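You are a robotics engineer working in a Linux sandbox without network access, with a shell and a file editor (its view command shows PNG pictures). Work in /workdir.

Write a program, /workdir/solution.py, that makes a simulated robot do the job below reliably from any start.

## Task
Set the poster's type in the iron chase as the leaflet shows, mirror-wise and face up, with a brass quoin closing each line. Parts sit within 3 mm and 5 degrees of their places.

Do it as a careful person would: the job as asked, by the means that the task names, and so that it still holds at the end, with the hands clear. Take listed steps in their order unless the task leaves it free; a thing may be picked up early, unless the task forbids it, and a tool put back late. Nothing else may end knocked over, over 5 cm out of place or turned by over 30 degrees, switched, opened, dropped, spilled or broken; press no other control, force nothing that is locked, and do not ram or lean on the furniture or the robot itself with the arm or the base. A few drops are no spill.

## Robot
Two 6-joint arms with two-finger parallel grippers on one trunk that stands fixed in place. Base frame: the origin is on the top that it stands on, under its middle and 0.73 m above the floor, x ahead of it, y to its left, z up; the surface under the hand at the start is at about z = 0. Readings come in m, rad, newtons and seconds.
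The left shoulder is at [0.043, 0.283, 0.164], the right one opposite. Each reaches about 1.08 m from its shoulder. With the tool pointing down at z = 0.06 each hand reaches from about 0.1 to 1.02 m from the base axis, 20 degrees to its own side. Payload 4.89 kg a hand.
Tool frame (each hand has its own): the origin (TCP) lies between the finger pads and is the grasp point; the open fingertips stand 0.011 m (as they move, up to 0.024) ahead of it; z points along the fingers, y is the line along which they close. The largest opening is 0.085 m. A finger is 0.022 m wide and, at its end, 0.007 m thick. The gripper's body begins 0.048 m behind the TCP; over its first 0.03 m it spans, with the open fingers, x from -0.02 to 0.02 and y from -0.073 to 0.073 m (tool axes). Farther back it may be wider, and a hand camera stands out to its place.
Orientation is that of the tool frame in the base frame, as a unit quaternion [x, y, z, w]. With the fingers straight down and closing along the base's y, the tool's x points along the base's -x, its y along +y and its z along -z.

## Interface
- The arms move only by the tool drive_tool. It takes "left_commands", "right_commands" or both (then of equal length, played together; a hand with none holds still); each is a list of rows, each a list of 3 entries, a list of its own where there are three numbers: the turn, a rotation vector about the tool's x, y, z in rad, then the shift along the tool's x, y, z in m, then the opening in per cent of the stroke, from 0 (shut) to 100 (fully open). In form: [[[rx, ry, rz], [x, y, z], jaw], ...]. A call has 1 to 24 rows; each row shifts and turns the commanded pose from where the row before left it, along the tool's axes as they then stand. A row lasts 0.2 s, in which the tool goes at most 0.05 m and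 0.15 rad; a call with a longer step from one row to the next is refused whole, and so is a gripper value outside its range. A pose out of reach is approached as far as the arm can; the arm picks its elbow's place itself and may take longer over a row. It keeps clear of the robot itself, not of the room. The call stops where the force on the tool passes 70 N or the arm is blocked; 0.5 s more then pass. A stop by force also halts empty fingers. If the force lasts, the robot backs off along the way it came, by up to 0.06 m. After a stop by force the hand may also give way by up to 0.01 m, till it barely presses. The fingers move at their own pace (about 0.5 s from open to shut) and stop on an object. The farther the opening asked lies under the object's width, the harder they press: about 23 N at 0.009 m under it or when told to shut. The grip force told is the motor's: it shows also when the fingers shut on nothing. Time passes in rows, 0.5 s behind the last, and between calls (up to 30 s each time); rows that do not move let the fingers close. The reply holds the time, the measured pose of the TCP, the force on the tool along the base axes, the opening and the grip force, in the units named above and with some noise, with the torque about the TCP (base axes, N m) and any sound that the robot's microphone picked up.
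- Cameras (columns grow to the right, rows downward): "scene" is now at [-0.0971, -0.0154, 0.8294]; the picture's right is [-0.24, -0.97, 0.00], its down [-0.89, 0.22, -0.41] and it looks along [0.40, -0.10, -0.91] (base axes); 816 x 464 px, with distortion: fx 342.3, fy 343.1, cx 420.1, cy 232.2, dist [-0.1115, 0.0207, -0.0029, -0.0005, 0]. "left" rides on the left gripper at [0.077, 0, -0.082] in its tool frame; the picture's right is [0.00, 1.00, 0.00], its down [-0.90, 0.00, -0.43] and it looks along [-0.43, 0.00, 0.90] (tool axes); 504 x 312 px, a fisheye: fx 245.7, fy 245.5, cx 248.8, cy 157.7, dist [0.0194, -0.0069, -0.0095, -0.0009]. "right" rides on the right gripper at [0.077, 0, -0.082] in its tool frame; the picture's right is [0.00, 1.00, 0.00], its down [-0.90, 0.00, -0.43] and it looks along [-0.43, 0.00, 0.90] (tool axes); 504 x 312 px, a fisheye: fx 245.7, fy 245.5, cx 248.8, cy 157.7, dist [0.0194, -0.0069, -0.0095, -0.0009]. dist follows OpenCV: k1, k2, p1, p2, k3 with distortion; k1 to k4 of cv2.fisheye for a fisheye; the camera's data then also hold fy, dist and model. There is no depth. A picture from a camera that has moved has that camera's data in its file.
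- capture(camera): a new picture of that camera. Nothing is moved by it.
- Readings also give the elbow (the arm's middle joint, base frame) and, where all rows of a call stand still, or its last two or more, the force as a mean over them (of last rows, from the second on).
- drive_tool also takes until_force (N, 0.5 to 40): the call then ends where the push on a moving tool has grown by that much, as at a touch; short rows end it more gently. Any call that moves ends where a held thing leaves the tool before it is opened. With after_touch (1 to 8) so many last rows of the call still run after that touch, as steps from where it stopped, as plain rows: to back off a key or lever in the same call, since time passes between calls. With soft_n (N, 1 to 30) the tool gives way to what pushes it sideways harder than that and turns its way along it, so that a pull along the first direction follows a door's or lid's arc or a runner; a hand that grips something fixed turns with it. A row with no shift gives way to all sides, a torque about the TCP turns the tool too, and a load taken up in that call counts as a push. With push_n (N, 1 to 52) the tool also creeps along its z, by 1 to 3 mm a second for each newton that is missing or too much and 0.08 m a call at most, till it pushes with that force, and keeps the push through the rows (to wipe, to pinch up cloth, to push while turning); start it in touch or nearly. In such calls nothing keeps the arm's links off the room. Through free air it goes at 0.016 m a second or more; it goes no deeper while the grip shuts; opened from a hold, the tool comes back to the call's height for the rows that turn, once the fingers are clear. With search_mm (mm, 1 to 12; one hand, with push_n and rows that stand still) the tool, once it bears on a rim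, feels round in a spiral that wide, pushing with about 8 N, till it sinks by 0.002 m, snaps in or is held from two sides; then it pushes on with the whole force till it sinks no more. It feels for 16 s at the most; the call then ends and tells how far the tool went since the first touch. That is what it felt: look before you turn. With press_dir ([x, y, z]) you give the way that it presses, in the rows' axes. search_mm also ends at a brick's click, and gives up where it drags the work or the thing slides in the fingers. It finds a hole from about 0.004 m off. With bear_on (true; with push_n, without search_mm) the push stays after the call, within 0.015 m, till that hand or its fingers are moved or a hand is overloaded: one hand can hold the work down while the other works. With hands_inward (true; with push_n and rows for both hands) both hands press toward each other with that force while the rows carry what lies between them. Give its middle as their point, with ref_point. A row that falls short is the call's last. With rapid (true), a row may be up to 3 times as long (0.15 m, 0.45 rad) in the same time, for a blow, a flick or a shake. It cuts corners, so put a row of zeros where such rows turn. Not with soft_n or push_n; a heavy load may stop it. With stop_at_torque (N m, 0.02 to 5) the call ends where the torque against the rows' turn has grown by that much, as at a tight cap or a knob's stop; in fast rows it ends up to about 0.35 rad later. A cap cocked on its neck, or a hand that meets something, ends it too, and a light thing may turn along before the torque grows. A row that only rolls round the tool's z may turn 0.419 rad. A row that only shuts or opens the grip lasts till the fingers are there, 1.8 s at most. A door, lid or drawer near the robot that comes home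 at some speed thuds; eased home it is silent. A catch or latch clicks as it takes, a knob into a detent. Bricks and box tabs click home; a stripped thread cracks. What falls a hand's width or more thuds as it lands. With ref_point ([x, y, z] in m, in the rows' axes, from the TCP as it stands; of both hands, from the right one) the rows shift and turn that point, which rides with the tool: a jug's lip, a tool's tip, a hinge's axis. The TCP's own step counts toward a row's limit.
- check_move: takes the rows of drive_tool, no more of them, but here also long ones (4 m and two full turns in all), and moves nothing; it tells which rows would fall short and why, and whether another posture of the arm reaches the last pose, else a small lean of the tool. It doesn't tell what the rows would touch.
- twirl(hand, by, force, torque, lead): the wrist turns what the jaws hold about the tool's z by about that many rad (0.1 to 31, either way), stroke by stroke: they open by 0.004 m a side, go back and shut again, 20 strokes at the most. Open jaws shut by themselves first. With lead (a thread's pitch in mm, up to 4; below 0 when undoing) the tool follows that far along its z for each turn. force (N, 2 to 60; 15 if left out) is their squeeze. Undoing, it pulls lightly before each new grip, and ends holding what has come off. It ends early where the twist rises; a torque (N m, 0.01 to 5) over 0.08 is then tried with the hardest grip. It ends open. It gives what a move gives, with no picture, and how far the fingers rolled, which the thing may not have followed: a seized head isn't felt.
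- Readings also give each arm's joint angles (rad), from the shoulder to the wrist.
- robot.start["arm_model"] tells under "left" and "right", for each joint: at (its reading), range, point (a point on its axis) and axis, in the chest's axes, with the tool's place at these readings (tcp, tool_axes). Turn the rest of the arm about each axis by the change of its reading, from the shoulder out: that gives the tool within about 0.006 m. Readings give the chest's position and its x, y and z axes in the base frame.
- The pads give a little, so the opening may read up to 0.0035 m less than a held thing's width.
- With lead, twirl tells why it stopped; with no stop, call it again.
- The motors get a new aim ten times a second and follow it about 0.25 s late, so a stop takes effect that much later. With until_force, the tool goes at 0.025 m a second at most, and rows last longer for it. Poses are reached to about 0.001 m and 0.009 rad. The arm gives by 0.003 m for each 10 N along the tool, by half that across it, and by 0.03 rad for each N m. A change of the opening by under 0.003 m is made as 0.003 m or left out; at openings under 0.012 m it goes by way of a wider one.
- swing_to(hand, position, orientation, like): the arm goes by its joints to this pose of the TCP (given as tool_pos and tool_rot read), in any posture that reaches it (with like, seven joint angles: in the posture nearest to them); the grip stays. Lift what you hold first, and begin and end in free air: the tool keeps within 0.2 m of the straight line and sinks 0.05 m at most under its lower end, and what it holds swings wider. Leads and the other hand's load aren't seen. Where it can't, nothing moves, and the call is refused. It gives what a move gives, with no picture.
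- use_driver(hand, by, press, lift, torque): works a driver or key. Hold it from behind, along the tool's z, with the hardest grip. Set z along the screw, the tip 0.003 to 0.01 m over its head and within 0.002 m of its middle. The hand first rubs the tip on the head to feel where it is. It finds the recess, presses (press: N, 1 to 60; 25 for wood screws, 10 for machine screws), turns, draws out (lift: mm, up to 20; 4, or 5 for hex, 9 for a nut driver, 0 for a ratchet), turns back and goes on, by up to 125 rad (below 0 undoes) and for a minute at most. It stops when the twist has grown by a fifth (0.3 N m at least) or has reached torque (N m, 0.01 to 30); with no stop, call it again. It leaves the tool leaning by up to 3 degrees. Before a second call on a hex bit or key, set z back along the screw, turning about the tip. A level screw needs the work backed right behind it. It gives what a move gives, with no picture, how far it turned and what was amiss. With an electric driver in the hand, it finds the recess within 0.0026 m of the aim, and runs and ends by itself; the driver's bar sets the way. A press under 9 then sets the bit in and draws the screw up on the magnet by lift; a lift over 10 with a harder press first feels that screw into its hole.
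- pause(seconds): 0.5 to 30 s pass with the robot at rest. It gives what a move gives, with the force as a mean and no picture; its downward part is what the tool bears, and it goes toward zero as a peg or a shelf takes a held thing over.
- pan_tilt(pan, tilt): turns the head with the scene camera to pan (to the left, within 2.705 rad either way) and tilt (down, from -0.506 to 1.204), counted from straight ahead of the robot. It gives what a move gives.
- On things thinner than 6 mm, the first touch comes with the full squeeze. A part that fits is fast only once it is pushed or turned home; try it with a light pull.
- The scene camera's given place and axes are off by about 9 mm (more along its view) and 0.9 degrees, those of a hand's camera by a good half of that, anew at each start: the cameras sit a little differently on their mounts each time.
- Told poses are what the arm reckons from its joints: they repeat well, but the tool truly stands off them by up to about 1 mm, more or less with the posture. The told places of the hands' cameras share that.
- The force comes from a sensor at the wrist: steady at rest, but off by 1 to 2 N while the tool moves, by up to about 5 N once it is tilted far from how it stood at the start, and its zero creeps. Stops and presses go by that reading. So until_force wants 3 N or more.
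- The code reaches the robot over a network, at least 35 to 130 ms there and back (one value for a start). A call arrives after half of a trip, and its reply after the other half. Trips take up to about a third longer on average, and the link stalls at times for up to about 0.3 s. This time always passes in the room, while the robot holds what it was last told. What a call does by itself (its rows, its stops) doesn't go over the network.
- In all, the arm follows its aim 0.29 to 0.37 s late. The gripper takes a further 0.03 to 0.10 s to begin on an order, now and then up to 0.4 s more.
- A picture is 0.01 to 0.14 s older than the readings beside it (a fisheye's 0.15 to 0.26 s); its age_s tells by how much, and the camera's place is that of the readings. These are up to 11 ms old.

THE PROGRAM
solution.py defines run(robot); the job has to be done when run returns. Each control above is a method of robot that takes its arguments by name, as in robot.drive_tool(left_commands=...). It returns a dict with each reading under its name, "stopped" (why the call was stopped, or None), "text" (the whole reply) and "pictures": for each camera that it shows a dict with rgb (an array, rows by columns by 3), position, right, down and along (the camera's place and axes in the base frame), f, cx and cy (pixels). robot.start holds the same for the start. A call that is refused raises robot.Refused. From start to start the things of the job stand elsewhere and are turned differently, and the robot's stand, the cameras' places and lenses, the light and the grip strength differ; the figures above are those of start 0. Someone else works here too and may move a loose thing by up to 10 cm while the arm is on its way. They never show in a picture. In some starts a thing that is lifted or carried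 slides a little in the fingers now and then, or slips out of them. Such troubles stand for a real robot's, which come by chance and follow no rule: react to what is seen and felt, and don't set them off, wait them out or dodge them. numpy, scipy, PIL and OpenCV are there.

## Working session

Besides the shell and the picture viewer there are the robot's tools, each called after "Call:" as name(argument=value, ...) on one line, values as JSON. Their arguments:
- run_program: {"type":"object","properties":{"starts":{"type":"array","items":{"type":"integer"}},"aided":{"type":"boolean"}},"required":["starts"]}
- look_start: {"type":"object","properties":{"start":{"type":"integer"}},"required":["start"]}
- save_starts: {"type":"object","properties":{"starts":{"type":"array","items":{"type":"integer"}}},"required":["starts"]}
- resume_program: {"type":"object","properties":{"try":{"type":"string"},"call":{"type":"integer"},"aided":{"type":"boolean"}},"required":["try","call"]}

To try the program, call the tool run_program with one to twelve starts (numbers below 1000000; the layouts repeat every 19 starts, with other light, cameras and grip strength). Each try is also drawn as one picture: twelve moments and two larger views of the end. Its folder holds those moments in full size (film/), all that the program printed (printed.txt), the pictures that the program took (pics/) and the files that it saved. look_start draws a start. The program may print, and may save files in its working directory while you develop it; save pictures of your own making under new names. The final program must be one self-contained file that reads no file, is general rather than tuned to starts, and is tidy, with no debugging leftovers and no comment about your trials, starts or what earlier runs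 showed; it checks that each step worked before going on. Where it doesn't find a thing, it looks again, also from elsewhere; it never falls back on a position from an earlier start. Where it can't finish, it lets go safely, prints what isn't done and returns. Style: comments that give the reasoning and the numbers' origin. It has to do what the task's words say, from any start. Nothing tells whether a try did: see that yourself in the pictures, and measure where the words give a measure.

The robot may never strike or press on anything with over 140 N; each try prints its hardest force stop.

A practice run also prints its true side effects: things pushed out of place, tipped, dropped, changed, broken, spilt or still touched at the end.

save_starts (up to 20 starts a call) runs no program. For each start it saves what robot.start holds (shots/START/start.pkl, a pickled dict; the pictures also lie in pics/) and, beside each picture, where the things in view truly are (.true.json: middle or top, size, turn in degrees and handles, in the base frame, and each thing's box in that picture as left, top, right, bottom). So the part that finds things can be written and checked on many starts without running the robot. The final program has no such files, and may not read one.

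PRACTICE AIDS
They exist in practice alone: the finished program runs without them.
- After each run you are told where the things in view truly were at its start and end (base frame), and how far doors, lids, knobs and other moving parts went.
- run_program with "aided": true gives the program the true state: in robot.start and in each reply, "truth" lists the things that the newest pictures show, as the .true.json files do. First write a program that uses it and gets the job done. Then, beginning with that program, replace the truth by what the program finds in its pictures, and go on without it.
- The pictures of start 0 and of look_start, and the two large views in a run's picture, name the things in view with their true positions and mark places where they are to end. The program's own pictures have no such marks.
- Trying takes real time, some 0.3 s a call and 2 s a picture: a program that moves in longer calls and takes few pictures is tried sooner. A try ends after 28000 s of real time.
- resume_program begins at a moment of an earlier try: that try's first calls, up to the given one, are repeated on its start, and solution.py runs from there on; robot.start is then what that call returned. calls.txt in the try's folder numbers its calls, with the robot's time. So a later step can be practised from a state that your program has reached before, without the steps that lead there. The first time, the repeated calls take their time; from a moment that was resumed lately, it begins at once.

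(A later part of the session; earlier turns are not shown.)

View /workdir/runs/012_start3/film.png

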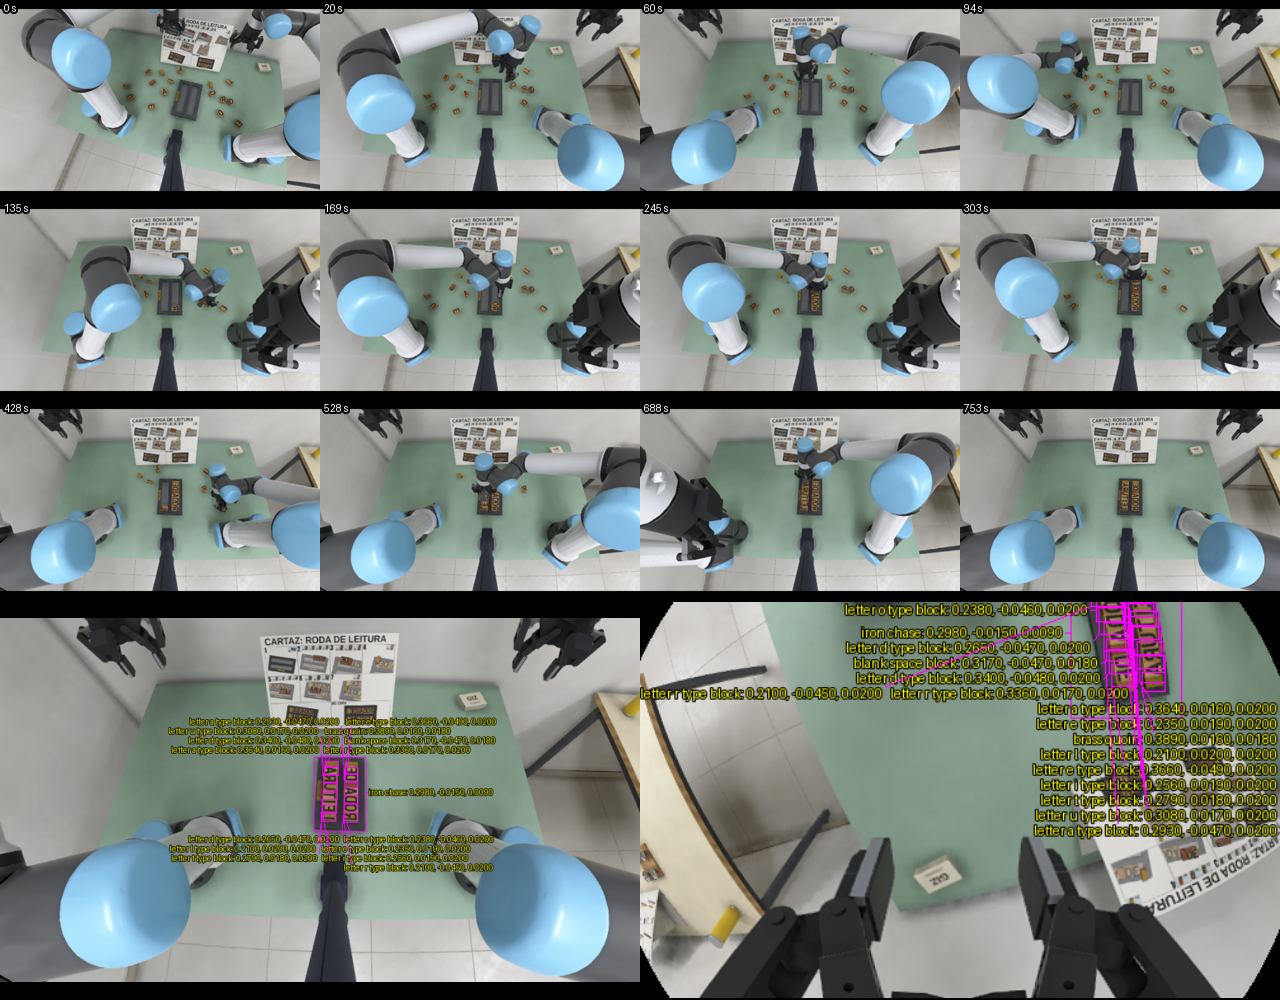

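```bash
cd /workdir && wc -l src/*.py dev/*.py && cat src/10_head.py src/20_arm.py
```

```text
   119 src/10_head.py
   170 src/20_arm.py
   113 src/30_bot.py
   125 src/40_view.py
    77 src/45_edges.py
   306 src/50_parts.py
   291 src/60_eyes.py
   446 src/70_job.py
    63 dev/90_dev.py
    43 dev/base.py
   102 dev/cal1.py
    24 dev/cam.py
    29 dev/col.py
    41 dev/coll.py
    46 dev/coll2.py
    58 dev/exp1.py
    38 dev/feas.py
    25 dev/feas2.py
    15 dev/feas3.py
    41 dev/gl1.py
    32 dev/kin.py
    13 dev/lib.py
    30 dev/log.py
    10 dev/mont.py
    22 dev/orth19.py
     5 dev/t1.py
    30 dev/t2.py
    19 dev/t3.py
    20 dev/t4.py
    18 dev/t5.py
    16 dev/tri.py
    22 dev/tri2.py
    20 dev/val.py
  2429 total
"""Sets RODA DE / LEITURA in the iron chase, mirror-wise and face up, with a quoin closing each line.

Lengths are in metres and angles in radians unless a name or comment says otherwise. A pose is a 4x4 matrix.
"""
from collections import Counter
from contextlib import suppress
from dataclasses import dataclass, replace
from functools import cache
from itertools import product

import cv2
import numpy as np
from scipy.ndimage import gaussian_filter1d, map_coordinates
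from scipy.optimize import least_squares, minimize
from scipy.spatial.transform import Rotation

MM = 0.001
UP = np.array([0.0, 0.0, 1.0])
HANDS = ("left", "right")


class Trouble(Exception):
    """A step did not work; the message says what was seen or felt."""


class NoWay(Trouble):
    """An arm cannot get to a pose; it has not moved."""


# ---------------------------------------------------------------------------------------------------------------
# Poses and shapes
# ---------------------------------------------------------------------------------------------------------------

def shift(x=0.0, y=0.0, z=0.0):
    pose = np.eye(4)
    pose[:3, 3] = x, y, z
    return pose


def turn(x=0.0, y=0.0, z=0.0):
    pose = np.eye(4)
    pose[:3, :3] = Rotation.from_rotvec([x, y, z]).as_matrix()
    return pose


def flat(x, y, yaw, z=0.0):
    return shift(x, y, z) @ turn(z=yaw)


def yaw_of(pose):
    return np.arctan2(pose[1, 0], pose[0, 0])


def wrap(angle, period=2 * np.pi):
    return (angle + period / 2) % period - period / 2


def outer(pose, points):
    """Points given in the pose's frame, in the base frame."""
    return np.asarray(points) @ pose[:3, :3].T + pose[:3, 3]


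def inner(pose, points):
    """Points given in the base frame, in the pose's frame."""
    return (np.asarray(points) - pose[:3, 3]) @ pose[:3, :3]


def step_between(a, b):
    """Rotation vector and shift that lead from pose a to pose b, in a's axes."""
    step = np.linalg.inv(a) @ b
    return Rotation.from_matrix(step[:3, :3]).as_rotvec(), step[:3, 3]


def close_to(a, b, length, angle):
    rotation, offset = step_between(a, b)
    return np.linalg.norm(offset) <= length and np.linalg.norm(rotation) <= angle


def box_distance(points, half):
    """Signed distance from a box round the origin (two or three dimensions)."""
    over = np.abs(points[..., :len(half)]) - half
    return np.linalg.norm(np.maximum(over, 0), axis=-1) + np.minimum(over.max(axis=-1), 0)


def segment_distance(points, a, b):
    along = np.clip(((points - a) * (b - a)).sum(-1) / ((b - a) ** 2).sum(-1), 0, 1)
    return np.linalg.norm(points - a - along[..., None] * (b - a), axis=-1)


DOWN = turn(y=np.pi)  # fingers straight down, closing along y


# ---------------------------------------------------------------------------------------------------------------
# The job's things. Sizes were measured in close pictures. A thing's frame stands in the middle of its underside.
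# ---------------------------------------------------------------------------------------------------------------

# The leaflet's steps, in their order. In the chase's frame the FRENTE plate lies toward -y; the first line is the
# channel far from it, and each line runs from +x to -x because type reads mirror-wise.
LINES = (("R", "O", "D", "A", "space", "D", "E", "quoin"), ("L", "E", "I", "T", "U", "R", "A", "quoin"))
LINE_Y = (32.5 * MM, -32.5 * MM)
CHASE_HALF = np.array([122.8, 75.8]) * MM
CHANNEL_HALF = np.array([101.0, 21.5]) * MM  # a full line leaves 1 mm of play along it, and 1 mm across
RAIL_Z, BED_Z = 18 * MM, 8 * MM
PLATE_MIDDLE, PLATE_HALF = np.array([0.0, -65.5]) * MM, np.array([35.2, 6.7]) * MM

# A part's y is its letter's "up"; all are equally long that way.
PART_LENGTH = 42 * MM
WIDTH = {kind: mm * MM for kind, mm in dict(R=27, O=28, D=26.5, A=29, E=24, L=25, I=18, T=28, U=30,
                                            space=20, quoin=20).items()}
BODY_Z, FACE_Z = 20 * MM, 23 * MM  # top of the body, and of the inked relief on it
TAPER, TAPER_HEIGHT = 3.5 * MM, 9 * MM  # a quoin is a wedge: all four sides draw in toward its underside
SAME_BOTH_WAYS = ("O", "I", "space", "quoin")
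# Each part's kind and its pose in the chase's frame, in the order of setting, with the lines packed toward +x.
PLACES = [(kind, shift(CHANNEL_HALF[0] - sum(WIDTH[k] for k in line[:i]) - WIDTH[kind] / 2, y, BED_Z))
          for line, y in zip(LINES, LINE_Y) for i, kind in enumerate(line)]
ALL_KINDS = [kind for kind, _ in PLACES]

# The leaflet's easel leans away from the robot; its frame stands in the middle of its front edge.
LEAFLET_HALF_WIDTH, LEAFLET_HEIGHT, LEAFLET_SLOPE = 0.21, 0.26, np.radians(63)


# ---------------------------------------------------------------------------------------------------------------
# The arms' geometry. Link lengths and joint ranges are those of robot.start["arm_model"]; the left arm mirrors
# the right one. A posture is (base turn, wrist's reach, wrist's height, wrist's pitch, wrist's swing, roll):
# along a straight line between two postures a tool that points down stays so, keeps its height and meets no
# joint's end.
# ---------------------------------------------------------------------------------------------------------------

MIRROR = {"left": np.array([1.0, -1.0, 1.0]), "right": np.ones(3)}
ARM_FOOT = np.array([0.06, -0.42, 0.0])
SHOULDER_Z, SHOULDER_SIDE, ELBOW_SIDE, WRIST_SIDE = 0.164, 0.138, -0.131, 0.127
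UPPER_ARM, FOREARM, WRIST_LINK, TOOL_LENGTH = 0.425, 0.392, 0.1, 0.242
JOINT_LOW = np.array([-2.967, -1.658, 0.035, -1.152, 0.3, -3.054]) + 0.03  # the swing is kept off its singular zero
JOINT_HIGH = np.array([2.967, 1.955, 2.862, 4.765, 2.84, 3.054]) - 0.03
POSTURE_SCALE = np.array([0.5, 1.0, 1.0, 0.3, 0.3, 0.1])  # roughly the metres that the hand moves per unit

# Balls (x, y, z, radius; tool frame) that cover the real hand, its camera and the fingers open round a part ...
HAND_BALLS = np.array([(0, y * 0.032, 0.008, 0.013) for y in (-1, 1)] + [(0, y * 0.042, -0.015, 0.016) for y in (-1, 1)]
                      + [(0, y * 0.048, -0.04, 0.023) for y in (-1, 1)] + [(0, y * 0.04, -0.066, 0.026) for y in (-1, 1)]
                      + [(-0.036, y * 0.014, -0.102, 0.024) for y in (-1, 1)]
                      + [(0.052, 0, -0.1, 0.02), (0.082, 0, -0.099, 0.021)]
                      + [(0, 0, z, 0.041) for z in (-0.105, -0.14, -0.175, -0.21)])
# ... and the wider ones that the robot's own guard keeps clear of its body, as check_move shows them.
GUARD_BALLS = np.array([(0, y * 0.046, 0.004, 0.015) for y in (-1, 1)] + [(0, y * 0.053, -0.054, 0.031) for y in (-1, 1)]
                       + [(0.084, 0, -0.099, 0.02), (-0.026, 0, -0.087, 0.04)]
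                       + [(0, 0, z, 0.053) for z in (-0.089, -0.125, -0.16)] + [(0, 0, -0.2, 0.045)])
# The head's post as capsules (from, to, radius), and the bracket on it, which the guard does not know.
POST = ((np.array([0, 0, 0.0]), np.array([0, 0, 0.04]), 0.05), (np.array([-0.005, 0, 0.1]), np.array([-0.1, 0, 0.75]), 0.018),
        (np.array([-0.1, 0, 0.8]), np.array([-0.1, 0, 0.86]), 0.08))
BRACKET_MIDDLE, BRACKET_HALF = np.array([-0.0165, 0, 0.0955]), np.array([0.0885, 0.028, 0.0075])
ROOM_HALF_WIDTH = 0.74  # the table's ends, with a wall close beyond one of them
WALL_BEHIND_LEAFLET = 0.21


def posture_of(hand, pose):
    """The posture (elbow up) that puts the tool at this pose, or None."""
    tool_x, tool_z = pose[:3, 0] * MIRROR[hand], pose[:3, 2] * MIRROR[hand]
    wrist = pose[:3, 3] * MIRROR[hand] - TOOL_LENGTH * tool_z - ARM_FOOT
    sideways = (SHOULDER_SIDE + ELBOW_SIDE + WRIST_SIDE) / np.hypot(*wrist[:2])
    if sideways > 0.95:
        return None
    base = wrap(np.arctan2(wrist[1], wrist[0]) - np.arcsin(sideways))
    ahead, side = np.array([np.cos(base), np.sin(base), 0]), np.array([-np.sin(base), np.cos(base), 0])
    pitch = np.arctan2(-tool_z @ ahead, -tool_z[2])
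    link = np.cos(pitch) * ahead - np.sin(pitch) * UP
    wrist = wrist - WRIST_LINK * link
    return np.array([base, wrist @ ahead, wrist[2] - SHOULDER_Z, pitch, np.arccos(np.clip(tool_z @ side, -1, 1)),
                     np.arctan2(-tool_x @ np.cross(tool_z, link), -tool_x @ link)])


class Skeleton:
    """Where an arm's links are at each of some postures (rows)."""

    def __init__(self, hand, postures):
        base, reach, height, pitch, swing, roll = np.atleast_2d(postures).T[:, :, None]
        elbow = np.arccos(np.clip((reach ** 2 + height ** 2 - UPPER_ARM ** 2 - FOREARM ** 2)
                                  / (2 * UPPER_ARM * FOREARM), -1, 1))
        lift = np.arctan2(reach, height) - np.arctan2(FOREARM * np.sin(elbow), UPPER_ARM + FOREARM * np.cos(elbow))
        joints = np.hstack([base, lift, elbow, lift + elbow - pitch, swing, roll])
        self.in_range = ((joints > JOINT_LOW) & (joints < JOINT_HIGH)).all(axis=1)

        ahead = np.hstack([np.cos(base), np.sin(base), 0 * base])
        side = np.cross(UP, ahead)
        link = np.cos(pitch) * ahead - np.sin(pitch) * UP
        tool_z = np.cos(swing) * side - np.sin(swing) * (np.sin(pitch) * ahead + np.cos(pitch) * UP)
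        tool_x = -np.cos(roll) * link - np.sin(roll) * np.cross(tool_z, link)
        foot = ARM_FOOT + 0 * ahead
        ahead, side, link, tool_z, tool_x, foot = (v * MIRROR[hand] for v in (ahead, side, link, tool_z, tool_x, foot))
        shoulder = foot + SHOULDER_SIDE * side + SHOULDER_Z * UP
        elbow_outside = shoulder + UPPER_ARM * (np.sin(lift) * ahead + np.cos(lift) * UP)
        elbow_inside = elbow_outside + ELBOW_SIDE * side
        wrist1 = shoulder + reach * ahead + height * UP + ELBOW_SIDE * side
        wrist2 = wrist1 + WRIST_SIDE * side
        wrist3 = wrist2 + WRIST_LINK * link
        self.tool = np.tile(np.eye(4), (len(base), 1, 1))
        self.tool[:, :3] = np.stack([tool_x, np.cross(tool_z, tool_x), tool_z, wrist3 + TOOL_LENGTH * tool_z], axis=-1)
        # Capsules as wide as the guard takes them.
        self.trunk = [(foot + 0.02 * UP, foot + 0.183 * UP, 0.094), (shoulder - 0.1 * side, shoulder + 0.013 * side, 0.077),
                      (shoulder, elbow_outside, 0.07)]
        self.limb = [(elbow_inside, elbow_outside, 0.07), (elbow_inside, wrist1, 0.05)]
        self.wrist = [(wrist1 - 0.013 * side, wrist2, 0.046), (wrist2, wrist3, 0.046)]

    def balls(self, capsules, in_tool=np.zeros((0, 4)), count=4):
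        """Centres (posture, ball, xyz) and radii of balls strung along capsules and of others fixed to the tool."""
        centres = [np.linspace(a, b, count, axis=1) for a, b, _ in capsules]
        centres.append(in_tool[:, :3] @ self.tool[:, :3, :3].transpose(0, 2, 1) + self.tool[:, None, :3, 3])
        return np.concatenate(centres, axis=1), np.r_[np.repeat([r for _, _, r in capsules], count), in_tool[:, 3]]


def capsule_gap(balls, capsules):
    centres, radii = balls
    return np.min([(segment_distance(centres, a[..., None, :], b[..., None, :]) - r - radii).min(axis=1)
                   for a, b, r in capsules], axis=0)


def easel_distance(leaflet, points):
    back, across, z = np.moveaxis(inner(leaflet, points), -1, 0)
    return np.max([z * np.cos(LEAFLET_SLOPE) - back * np.sin(LEAFLET_SLOPE), z - LEAFLET_HEIGHT,
                   np.abs(across) - LEAFLET_HALF_WIDTH], axis=0)


class Room:
    """Everything that one arm has to keep clear of, but for the low things on the table."""

    def __init__(self, hand, other_posture, leaflet):
        self.hand, self.leaflet = hand, leaflet
        other = Skeleton(HANDS[hand == "left"], other_posture)
        tool = other.tool[0]
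        self.other_arm = other.trunk + other.limb + other.wrist + [
            (outer(tool, (0, 0, -TOOL_LENGTH)), outer(tool, (0, 0, -0.02)), 0.1)]

    def gap(self, postures, floor):
        """The narrowest gap at each posture; the whole hand also has to stay above the floor height."""
        arm = Skeleton(self.hand, postures)
        guarded, limbs = arm.balls(arm.wrist, GUARD_BALLS), arm.balls(arm.trunk[2:] + arm.limb, count=9)
        gaps = [np.where(arm.in_range, 1.0, -1.0), capsule_gap(guarded, arm.trunk + list(POST)),
                capsule_gap(guarded, self.other_arm), capsule_gap(limbs, self.other_arm + list(POST))]
        for centres, radii in (arm.balls(arm.wrist, HAND_BALLS), limbs):
            nearest = np.min([easel_distance(self.leaflet, centres), box_distance(centres - BRACKET_MIDDLE, BRACKET_HALF),
                              WALL_BEHIND_LEAFLET - inner(self.leaflet, centres)[..., 0],
                              ROOM_HALF_WIDTH - np.abs(centres[..., 1]), centres[..., 2] - floor], axis=0)
            gaps.append((nearest - radii).min(axis=1))
        return np.min(gaps, axis=0)

    def pose_gap(self, *poses):
        """The narrowest gap at these poses of the tool, which may be down at the table."""
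        postures = [posture_of(self.hand, pose) for pose in poses]
        return -1.0 if any(p is None for p in postures) else self.gap(np.array(postures), -0.02).min()

    def route(self, start, goal, floor, margin, rng):
        """Closely spaced postures from start to goal (two random trees grown toward each other), or None."""
        ends = np.array([start, goal])
        end_gaps = self.gap(ends, floor)

        def between(a, b):
            return np.linspace(a, b, 2 + int(np.linalg.norm((b - a) * POSTURE_SCALE) / 0.012))

        def free(a, b):
            # An end in a tight spot cannot have the whole margin, so the demand grows with the distance from it.
            way = between(a, b)
            from_ends = np.linalg.norm((way[:, None] - ends) * POSTURE_SCALE, axis=2)
            demand = np.minimum(margin, (end_gaps - 2 * MM + 0.08 * from_ends).min(axis=1))
            return bool((self.gap(way, floor) >= demand).all())

        corners = [start, goal] if free(start, goal) else None
        trees = [[[start]], [[goal]]]  # each node is kept as its whole way from the root
        for attempt in range(600):
            if corners:
                break
            spread = np.array([0.8, 0.2, 0.15, 0.4, 0.4, 1.2]) * min(1.0, 0.2 + attempt / 100)
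            node = start + rng.random() ** (1 + attempt % 2) * (goal - start) + rng.uniform(-1, 1, 6) * spread
            if self.gap(node, floor)[0] < min(margin, end_gaps.min()):
                continue
            joined = []
            for tree in trees:
                way = min(tree, key=lambda w: np.linalg.norm((w[-1] - node) * POSTURE_SCALE))
                if free(way[-1], node):
                    tree.append(way + [node])
                    joined.append(tree[-1])
            if len(joined) == 2:
                corners = joined[0] + joined[1][-2::-1]
        if not corners:
            return None
        way = np.vstack([between(a, b) for a, b in zip(corners, corners[1:])])
        for _ in range(25 * (len(corners) > 2)):  # pull the way taut
            i, j = sorted(rng.integers(len(way), size=2))
            if j > i + 2 and free(way[i], way[j]):
                way = np.vstack([way[:i], between(way[i], way[j]), way[j + 1:]])
        return way
```

```bash
cd /workdir && cat src/30_bot.py src/40_view.py
```

```text
# ---------------------------------------------------------------------------------------------------------------
# Moving
# ---------------------------------------------------------------------------------------------------------------

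STROKE = 0.085
ROWS_PER_CALL = 24
ROW_SHIFT, ROW_TURN = 0.04, 0.13  # a little under the 0.05 m and 0.15 rad that a row may have
TOUCH_N = 4.0  # the wrist's force reading wanders by 1 to 2 N on the move
TRAVEL_FLOOR = 0.05  # twice a part's height: the hand clears one that lies on another or on the chase
# Where an idle arm waits with its hand high: ahead, turned outward, and turned inward, which swings the
# shoulder's housing to the back and frees the table in front of it.
PARKS = [np.array([base, reach, height, 0, np.pi / 2, 0])
         for base, reach, height in ((-0.3, 0.15, 0.55), (-0.8, 0.15, 0.55), (1.4, 0.12, 0.62))]


class Bot:
    """Moves the arms to poses. drive_tool's rows count from the pose last commanded, so that is kept here."""

    def __init__(self, robot):
        self.robot, self.reading = robot, robot.start
        self.aim = {hand: self.pose(hand) for hand in HANDS}
        self.opening = {hand: STROKE for hand in HANDS}
        self.leaflet = flat(2.0, 0.0, 0.0)  # until it has been seen, the hands stay above its height
        self.rng = np.random.default_rng(0)

    def pose(self, hand):
        pose = shift(*self.reading[hand + "_tool_pos"])
        pose[:3, :3] = Rotation.from_quat(self.reading[hand + "_tool_rot"]).as_matrix()
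        return pose

    def posture(self, hand):
        return posture_of(hand, self.aim[hand])

    def width(self, hand):
        return self.reading[hand + "_grip_width"]

    def room(self, hand, other_posture=None):
        if other_posture is None:
            other_posture = self.posture(HANDS[hand == "left"])
        return Room(hand, other_posture, self.leaflet)

    def rows(self, hand, poses):
        jaw = float(np.clip(100 * self.opening[hand] / STROKE, 0, 100))
        return {hand + "_commands": [[v.tolist() for v in step_between(a, b)] + [jaw]
                                     for a, b in zip([self.aim[hand]] + poses, poses)]}

    def drive(self, hand, poses, **options):
        """Goes through the poses, a row each. Returns why the arm was stopped on the way, or None."""
        for first in range(0, len(poses), ROWS_PER_CALL):
            batch = poses[first:first + ROWS_PER_CALL]
            self.reading = self.robot.drive_tool(**self.rows(hand, batch), **options)
            # Up to 3 mm is only the arm lagging; a move that ends farther off takes its aim from where it ended.
            short = not close_to(batch[-1], self.pose(hand), 6 * MM, 0.04)
            stopped = self.reading["stopped"] or ("the arm fell short" if short else None)
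            self.aim[hand] = self.pose(hand) if stopped else batch[-1]
            if stopped:
                return stopped
        return None

    def straight(self, hand, goal, step=ROW_SHIFT, **options):
        start = self.aim[hand]
        rotation, offset = step_between(start, goal)
        count = 1 + int(max(np.linalg.norm(offset) / step, np.linalg.norm(rotation) / min(ROW_TURN, 15 * step)))
        return self.drive(hand, [start @ shift(*offset * part) @ turn(*rotation * part)
                                 for part in np.arange(1, count + 1) / count], **options)

    def feel(self, hand, goal, step=1.5 * MM, force=TOUCH_N):
        """A slow straight move that ends at a touch. Tells whether there was one."""
        return self.straight(hand, goal, step, until_force=force) is not None

    def set_fingers(self, hand, opening):
        self.opening[hand] = opening
        self.drive(hand, [self.aim[hand]])

    def travel(self, hand, goal, floor=TRAVEL_FLOOR):
        """Goes through free air to a pose or a posture. A way that the robot's guard rejects is planned wider."""
        goal = goal if goal.ndim == 1 else posture_of(hand, goal)
        for margin in (0.025, 0.012, 0.04, 0.006):
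            way = self.room(hand).route(self.posture(hand), goal, floor, margin, self.rng)
            if way is None:
                continue
            fine, poses = list(Skeleton(hand, way).tool), [self.aim[hand]]
            for pose, following in zip(fine, fine[1:]):
                if not close_to(poses[-1], following, ROW_SHIFT, ROW_TURN):
                    poses.append(pose)
            poses = poses[1:] + fine[-1:]
            if self.allowed(hand, poses):
                stopped = self.drive(hand, poses)
                if stopped:
                    raise Trouble(f"the {hand} arm was stopped on its way: {stopped}")
                return
        raise NoWay(f"the {hand} arm has no free way")

    def allowed(self, hand, poses):
        """Asks the robot, with the poses thinned out to one call's rows."""
        every = -(-len(poses) // ROWS_PER_CALL)
        return "fall short" not in self.robot.check_move(**self.rows(hand, poses[::-every][::-1]))["text"]

    def park_for(self, hand, poses, margin):
        """The posture in which the other arm leaves this hand room for the poses (its present one first), or None."""
        present = self.posture(HANDS[hand == "left"])
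        parks = sorted(PARKS, key=lambda park: np.abs(park - present).max() > 0.05)
        return next((park for park in parks if self.room(hand, park).pose_gap(*poses) >= margin), None)

    def make_way(self, hand, park):
        """Takes the other arm to its waiting place; this one steps aside first if it is in the way of that."""
        other = HANDS[hand == "left"]
        if np.abs(park - self.posture(other)).max() > 0.05:
            if self.room(other).gap(park, TRAVEL_FLOOR)[0] < 0.03:
                self.travel(hand, PARKS[0])
            self.travel(other, park)


# ---------------------------------------------------------------------------------------------------------------
# Seeing: pictures, and the big things
# ---------------------------------------------------------------------------------------------------------------

GREY_EXCESS = 1.15  # how much more red and blue than green a grey thing has once the table is made neutral


class View:
    """A picture with its camera.

    The mount (shift, rotation vector; camera axes) corrects the camera's told place. The screens are balls
    (x, y, z, radius) that stand for the robot's own parts, which hide what lies behind them.
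    """

    def __init__(self, picture, mount=np.zeros(6), screens=np.zeros((0, 4))):
        self.lens, self.screens = picture, screens
        self.told = shift(*picture["position"])
        self.told[:3, :3] = Rotation.from_matrix(np.array([picture[k] for k in ("right", "down", "along")]).T).as_matrix()
        self.set_mount(mount)

        # Each camera has its own colour cast, so the channels are scaled till the table has equal ones. Whatever
        # the cast, the table is the greenest thing that is not dark.
        rgb = picture["rgb"].astype(np.float32)
        coarse = cv2.blur(rgb, (9, 9))[::4, ::4].reshape(-1, 3)
        coarse = coarse[coarse[:, 1] > 50]
        ratios = coarse / coarse[:, 1:2]
        other = np.maximum(ratios[:, 0], ratios[:, 2])
        table = np.median(ratios[other <= np.percentile(other, 15)], axis=0)
        table = np.median(ratios[np.linalg.norm(ratios - table, axis=1) < 0.07], axis=0)
        self.red, self.green, self.blue = cv2.split(rgb / table)
        # Warmth is nil on the table and on all that is grey, white or inked, in shade and in glints alike.
        self.warmth = self.red - self.blue
        # Greyness runs from -1 on the table to +1 on grey and white things.
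        excess = cv2.GaussianBlur(np.minimum(self.red, self.blue) / (self.green + 1), (0, 0), 0.8) - 1
        self.greyness = np.clip(excess / 0.06 - 0.8, -1, 1)

    def set_mount(self, mount):
        self.camera = self.told @ shift(*mount[:3]) @ turn(*mount[3:])
        self.eye = self.camera[:3, 3]

    def project(self, points):
        x, y, z = np.moveaxis(inner(self.camera, points), -1, 0)
        k = self.lens["dist"]
        if self.lens["model"] == "fisheye":
            radius = np.hypot(x, y) + 1e-12
            angle = np.minimum(np.arctan2(radius, z), 1.5)
            scale = angle * np.polyval([*k[::-1], 1], angle ** 2) / radius
            x, y = x * scale, y * scale
        else:
            x, y = x / np.maximum(z, 1e-3), y / np.maximum(z, 1e-3)
            r2 = x * x + y * y
            scale = np.polyval([k[4], k[1], k[0], 1], r2)
            x, y = (x * scale + 2 * k[2] * x * y + k[3] * (r2 + 2 * x * x),
                    y * scale + k[2] * (r2 + 2 * y * y) + 2 * k[3] * x * y)
        return np.stack([self.lens["f"] * x + self.lens["cx"], self.lens["fy"] * y + self.lens["cy"]], axis=-1)

    def clear(self, points):
        """Whether the picture shows these points. A fisheye's corners are black from 1 rad off its axis."""
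        pixels, local = self.project(points), inner(self.camera, points)
        clear = (((pixels > 3) & (pixels < np.array(self.green.shape[::-1]) - 4)).all(axis=-1)
                 & (np.arctan2(np.hypot(local[..., 0], local[..., 1]), local[..., 2]) < 0.98))
        clear[clear] = in_sight(self.eye, points[clear], self.screens)
        return clear

    def sample(self, layer, points):
        return read_at(layer, self.project(points))


def in_sight(eye, points, screens):
    rays = points - eye
    lengths = np.linalg.norm(rays, axis=-1, keepdims=True)
    balls = screens[:, :3] - eye
    along = rays / lengths @ balls.T
    return ~((along > 0) & (along < lengths) & ((balls ** 2).sum(axis=1) - along ** 2 < screens[:, 3] ** 2)).any(axis=-1)


def read_at(layer, pixels):
    return map_coordinates(layer, [pixels[..., 1], pixels[..., 0]], order=1)


def grid(x_range, y_range, step, z=0.0):
    """The middles of about step-sized cells that fill a rectangle, as (row, column, xyz)."""
    axes = [np.linspace(low, high, 2 * max(1, round((high - low) / step)) + 1)[1::2] for low, high in (x_range, y_range)]
    x, y = np.meshgrid(*axes, indexing="ij")
    return np.stack([x, y, z + 0 * x], axis=-1)


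def best_flat_pose(view, patches, places, yaws):
    """Lays a pattern of patches (points, weight: + grey, - table) where the picture agrees with it best, or None."""
    points = np.vstack([p.reshape(-1, 3) for p, _ in patches])
    weights = np.concatenate([np.full(p.size // 3, weight / p.size) for p, weight in patches])
    weights /= np.abs(weights).sum()
    places = places.reshape(-1, 1, 3)
    scores = np.array([view.sample(view.greyness, places + outer(turn(z=yaw), points)) @ weights for yaw in yaws])
    i, j = np.unravel_index(scores.argmax(), scores.shape)
    start = np.r_[places[j, 0, :2], yaws[i]]
    fit = minimize(lambda p: -view.sample(view.greyness, outer(flat(*p), points)) @ weights, start, method="Nelder-Mead",
                   options=dict(initial_simplex=start + np.vstack([np.zeros(3), np.diag([0.01, 0.01, 0.08])]), xatol=3e-4))
    return flat(*fit.x) if -fit.fun > 0.55 else None  # a clear view gives about 0.8


def find_leaflet(view):
    """The leaflet's white foot with the table before it and beside it, or None."""
    half, lean = LEAFLET_HALF_WIDTH, turn(y=-LEAFLET_SLOPE)
    patches = [(outer(lean, grid((0, 0.02), (-half, half), 0.007)[:, ::3]), 3), (grid((-0.02, 0), (-half, half), 0.007)[:, ::3], -3)]
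    for side, way in product((-1, 1), (-1, 1)):
        patches.append((outer(lean, grid((0, 0.06), sorted([side * half, side * (half - way * 0.02)]), 0.007)[::2]), way))
    return best_flat_pose(view, patches, grid((0.35, 0.75), (-0.35, 0.35), 0.012), np.radians(np.arange(-18, 19, 3)))


def find_chase(view, places):
    """The grey chase with the table all round it, or None."""
    points = grid((-0.14, 0.14), (-0.092, 0.092), 0.008, RAIL_Z).reshape(-1, 3)
    distance = box_distance(points, CHASE_HALF)
    patches = [(points[(distance < 0) & (distance > -0.016)][::2], 1), (points[distance > 0][::2], -1)]
    pose = best_flat_pose(view, patches, places, np.radians(np.arange(0, 180, 7.5)))
    if pose is None:
        return None
    # The outline is the same both ways round; the yellow plate tells which side is the front.
    plate = grid(*np.c_[PLATE_MIDDLE - PLATE_HALF, PLATE_MIDDLE + PLATE_HALF], 0.005, RAIL_Z)
    ways = [pose, pose @ turn(z=np.pi)]
    yellow = [view.sample(view.warmth, outer(way, plate)).mean() for way in ways]
    return ways[int(np.argmax(yellow))] if abs(yellow[0] - yellow[1]) > 15 else None
```

```bash
cd /workdir && cat src/45_edges.py; cat dev/90_dev.py dev/build.sh
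```

```text
def measure_edges(view, chase, reach):
    """Looks for the chase's upper edges and its plate's within reach pixels of where this pose puts them.

    Returns the points found (chase frame), their pixels, the edges' normals in the picture, and which points lie
    on edges that run across the chase: of those found, and of all that the camera could see.
    """
    eye, found, crosswise = inner(chase, view.eye), [], []
    steps = np.arange(-reach - 2, reach + 2.01, 0.25)
    for (middle, half), normal in product(((np.zeros(2), CHASE_HALF), (PLATE_MIDDLE, PLATE_HALF)),
                                          np.array([(1, 0), (-1, 0), (0, 1), (0, -1)])):
        along, edge = np.abs(normal[::-1]), middle + normal * half
        shares = np.linspace(-1, 1, 2 + int(half @ along / 0.004))[:, None] * (half @ along - 0.004)
        points = np.c_[edge + along * shares, np.full(len(shares), RAIL_Z)]
        points = points[view.clear(outer(chase, points))]
        side_width = (eye[:2] - edge) @ normal * RAIL_Z * view.lens["f"] / np.sum((eye[:2] - edge) ** 2 * np.abs(normal) + eye[2] ** 2 / 2)
        # Each layer rises outward across its edge. The iron's sides mirror the table, so their feet are of no use.
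        if half is PLATE_HALF:
            layer = -view.warmth / 3
        elif side_width > 2.5:
            layer = -view.green / 2
        elif side_width < 0.7:
            layer = view.green - (view.red + view.blue) / (2 * GREY_EXCESS)
        else:
            continue
        pixels = view.project(outer(chase, points))
        tangent = view.project(outer(chase, points + np.r_[along, 0] * 1e-4)) - pixels
        tangent /= np.linalg.norm(tangent, axis=1, keepdims=True)
        across = tangent[:, ::-1] * (-1, 1)
        across *= np.sign(((view.project(outer(chase, points + np.r_[normal, 0] * 1e-4)) - pixels) * across).sum(axis=1))[:, None]
        strips = (pixels[:, None, None] + steps[:, None, None] * across[:, None, None]
                  + np.arange(-3, 4)[:, None] * tangent[:, None, None])
        slope = 4 * gaussian_filter1d(read_at(layer, strips).mean(axis=2), 3, axis=1, order=1)
        peak = 8 + slope[:, 8:-8].argmax(axis=1)
        before, at, after = (slope[np.arange(len(peak)), peak + k] for k in (-1, 0, 1))
        offset = steps[peak] + 0.125 * (before - after) / np.minimum(before - 2 * at + after, -1e-6)
        crosswise.append(np.full(len(points), normal[0] != 0))
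        good = (at > 1.2) & (at >= np.maximum(before, after))
        found.append([values[good] for values in (points, pixels + offset[:, None] * across, across, crosswise[-1])])
    return *(np.concatenate(values) for values in zip(*found)), np.concatenate(crosswise)


def edge_misfit(view, chase, edges):
    points, pixels, across = edges[:3]
    return ((view.project(outer(chase, points)) - pixels) * across).sum(axis=1)


def align_chase(view, chase, reaches=(8, 4, 2)):
    """The chase's pose fitted to its edges, and the share of them that agrees, lengthwise or crosswise (the lesser)."""
    change = np.zeros(3)
    for reach in reaches:
        edges = measure_edges(view, chase @ flat(*change), reach)
        change = least_squares(lambda c: np.r_[edge_misfit(view, chase @ flat(*c), edges), c * (30, 30, 5)], change,
                               loss="cauchy", f_scale=max(0.4, reach / 5), x_scale=1e-3).x
    chase = chase @ flat(*change)
    agreeing = edges[3][np.abs(edge_misfit(view, chase, edges)) < 1]
    return chase, min((agreeing == way).sum() / max((edges[4] == way).sum(), 10) for way in (False, True))


def calibrate(views, chases):
    """A hand camera's true mount and the chase's pose, from views of it and the pose that each suggests alone."""
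    def misfit(numbers, all_edges):
        for view in views:
            view.set_mount(numbers[:6])
        chase = flat(*numbers[6:])
        # The last term says that a mount is off by millimetres and hundredths of a radian, as the robot's notes do.
        return np.concatenate([edge_misfit(view, chase, edges) for view, edges in zip(views, all_edges)]
                              + [numbers[:6] * np.repeat([60, 40], 3)])

    numbers = np.r_[np.zeros(6), chases[0][:2, 3], yaw_of(chases[0])]
    for reach, scale in ((5, 5.0), (3, 0.6), (1.5, 0.3)):
        all_edges = [measure_edges(view, chase, reach) for view, chase in zip(views, chases)]
        numbers = least_squares(misfit, numbers, args=(all_edges,), loss="cauchy", f_scale=scale, x_scale=1e-3).x
        error = np.median(np.abs(misfit(numbers, all_edges)))
        chases = [flat(*numbers[6:])] * len(views)
    return numbers[:6], chases[0], error


# ----- development only -----
import pickle, time, traceback
_T0 = time.time(); _STATE = {"t": 0, "n": 0, "truth": None}; _LOG = []
def xyy(p): return [round(float(v), 1) for v in (p[0, 3] * 1e3, p[1, 3] * 1e3, np.degrees(yaw_of(p)))]
def _s(a):
    if isinstance(a, (list, tuple)): return "(" + " ".join(_s(b) for b in a) + ")"
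    if isinstance(a, (float, np.floating)): return f"{a:.4g}"
    return str(a)
def note(*a):
    _LINES.append(f"[{_STATE['n']} {_STATE['t']:.0f}s {time.time() - _T0:.0f}r] " + " ".join(_s(b) for b in a))
_LINES = []; _CAP = 1500; _MAXTRY = 12
def truly(part):
    T = [t for t in (_STATE["truth"] or []) if "chase" not in t["name"]]
    if not T: return ""
    t = min(T, key=lambda t: np.linalg.norm(np.array(t["centre"]) - part.middle()))
    d = (np.array(t["centre"]) - part.middle()) @ part.pose[:3, :3] * 1e3
    return f"TRUE {t['name'].split()[1]} {np.round(d, 1)} yaw {np.degrees(wrap(np.radians(t['yaw']) - yaw_of(part.pose))):.0f} tilt {t.get('tilt')}"
_drive = Bot.drive
def _drive_logged(self, hand, poses, **o):
    r = _drive(self, hand, poses, **o)
    if r == "the arm fell short":
        note("SHORT", hand, len(poses), np.round(poses[-1][:3, 3], 3), np.round(self.pose(hand)[:3, 3], 3), np.round(step_between(poses[-1], self.pose(hand))[0], 3), self.reading["text"][:700])
    return r
Bot.drive = _drive_logged
_print = print
def print(*a):
    note("PRINT", *a); _print(f"[{_STATE['n']}]", *a)
class _Proxy:
    def __init__(self, robot): self._r = robot; self.start = robot.start; self.Refused = robot.Refused
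    def __getattr__(self, name):
        f = getattr(self._r, name)
        def call(**k):
            _STATE["n"] += 1
            if time.time() - _T0 > _CAP or sum("Trying" in l for l in _LINES[-400:]) > _MAXTRY: raise RuntimeError("dev cap")
            r = f(**k)
            if "t" in r: _STATE["t"] = r["t"]
            if r.get("truth"): _STATE["truth"] = r["truth"]
            if r.get("stopped") and "as much as was asked" not in r["stopped"]: note("STOPPED", r["stopped"])
            for line in r["text"].splitlines():
                if "sound" in line.lower() or "heard" in line.lower(): note("SOUND", line)
            return r
        return call
_picture = Eyes.picture
def _logged(self, camera):
    v = _picture(self, camera)
    lens = {k: w for k, w in v.lens.items() if k != "rgb"}
    st = lambda L: [(p.kind, p.pose.copy(), p.match) for p in L]
    _LOG.append(dict(n=_STATE["n"], camera=camera, lens=lens, png=cv2.imencode(".png", v.lens["rgb"][..., ::-1])[1], screens=v.screens,
                     mount=self.mounts.get(camera, np.zeros(6)), chase=self.chase, leaflet=self.bot.leaflet, loose=st(self.loose), set=st(self.set.values()),
                     held=self.held and dict(vars(self.held)), tool={h: self.bot.pose(h) for h in HANDS}, truth=_STATE["truth"]))
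    return v
Eyes.picture = _logged
_run = run
def run(robot):
    try:
        _run(_Proxy(robot))
    except Exception:
        print(traceback.format_exc())
    finally:
        pickle.dump(_LOG, open("log.pkl", "wb")); open("notes.txt", "w").write("\n".join(_LINES) + "\n")
        _print("pictures", len(_LOG), "calls", _STATE["n"], "robot s", _STATE["t"], "real s", round(time.time() - _T0))
#!/bin/sh
cd /workdir; cat src/*.py dev/90_dev.py > solution.py; python3 -c "import solution"; rm -rf __pycache__
```

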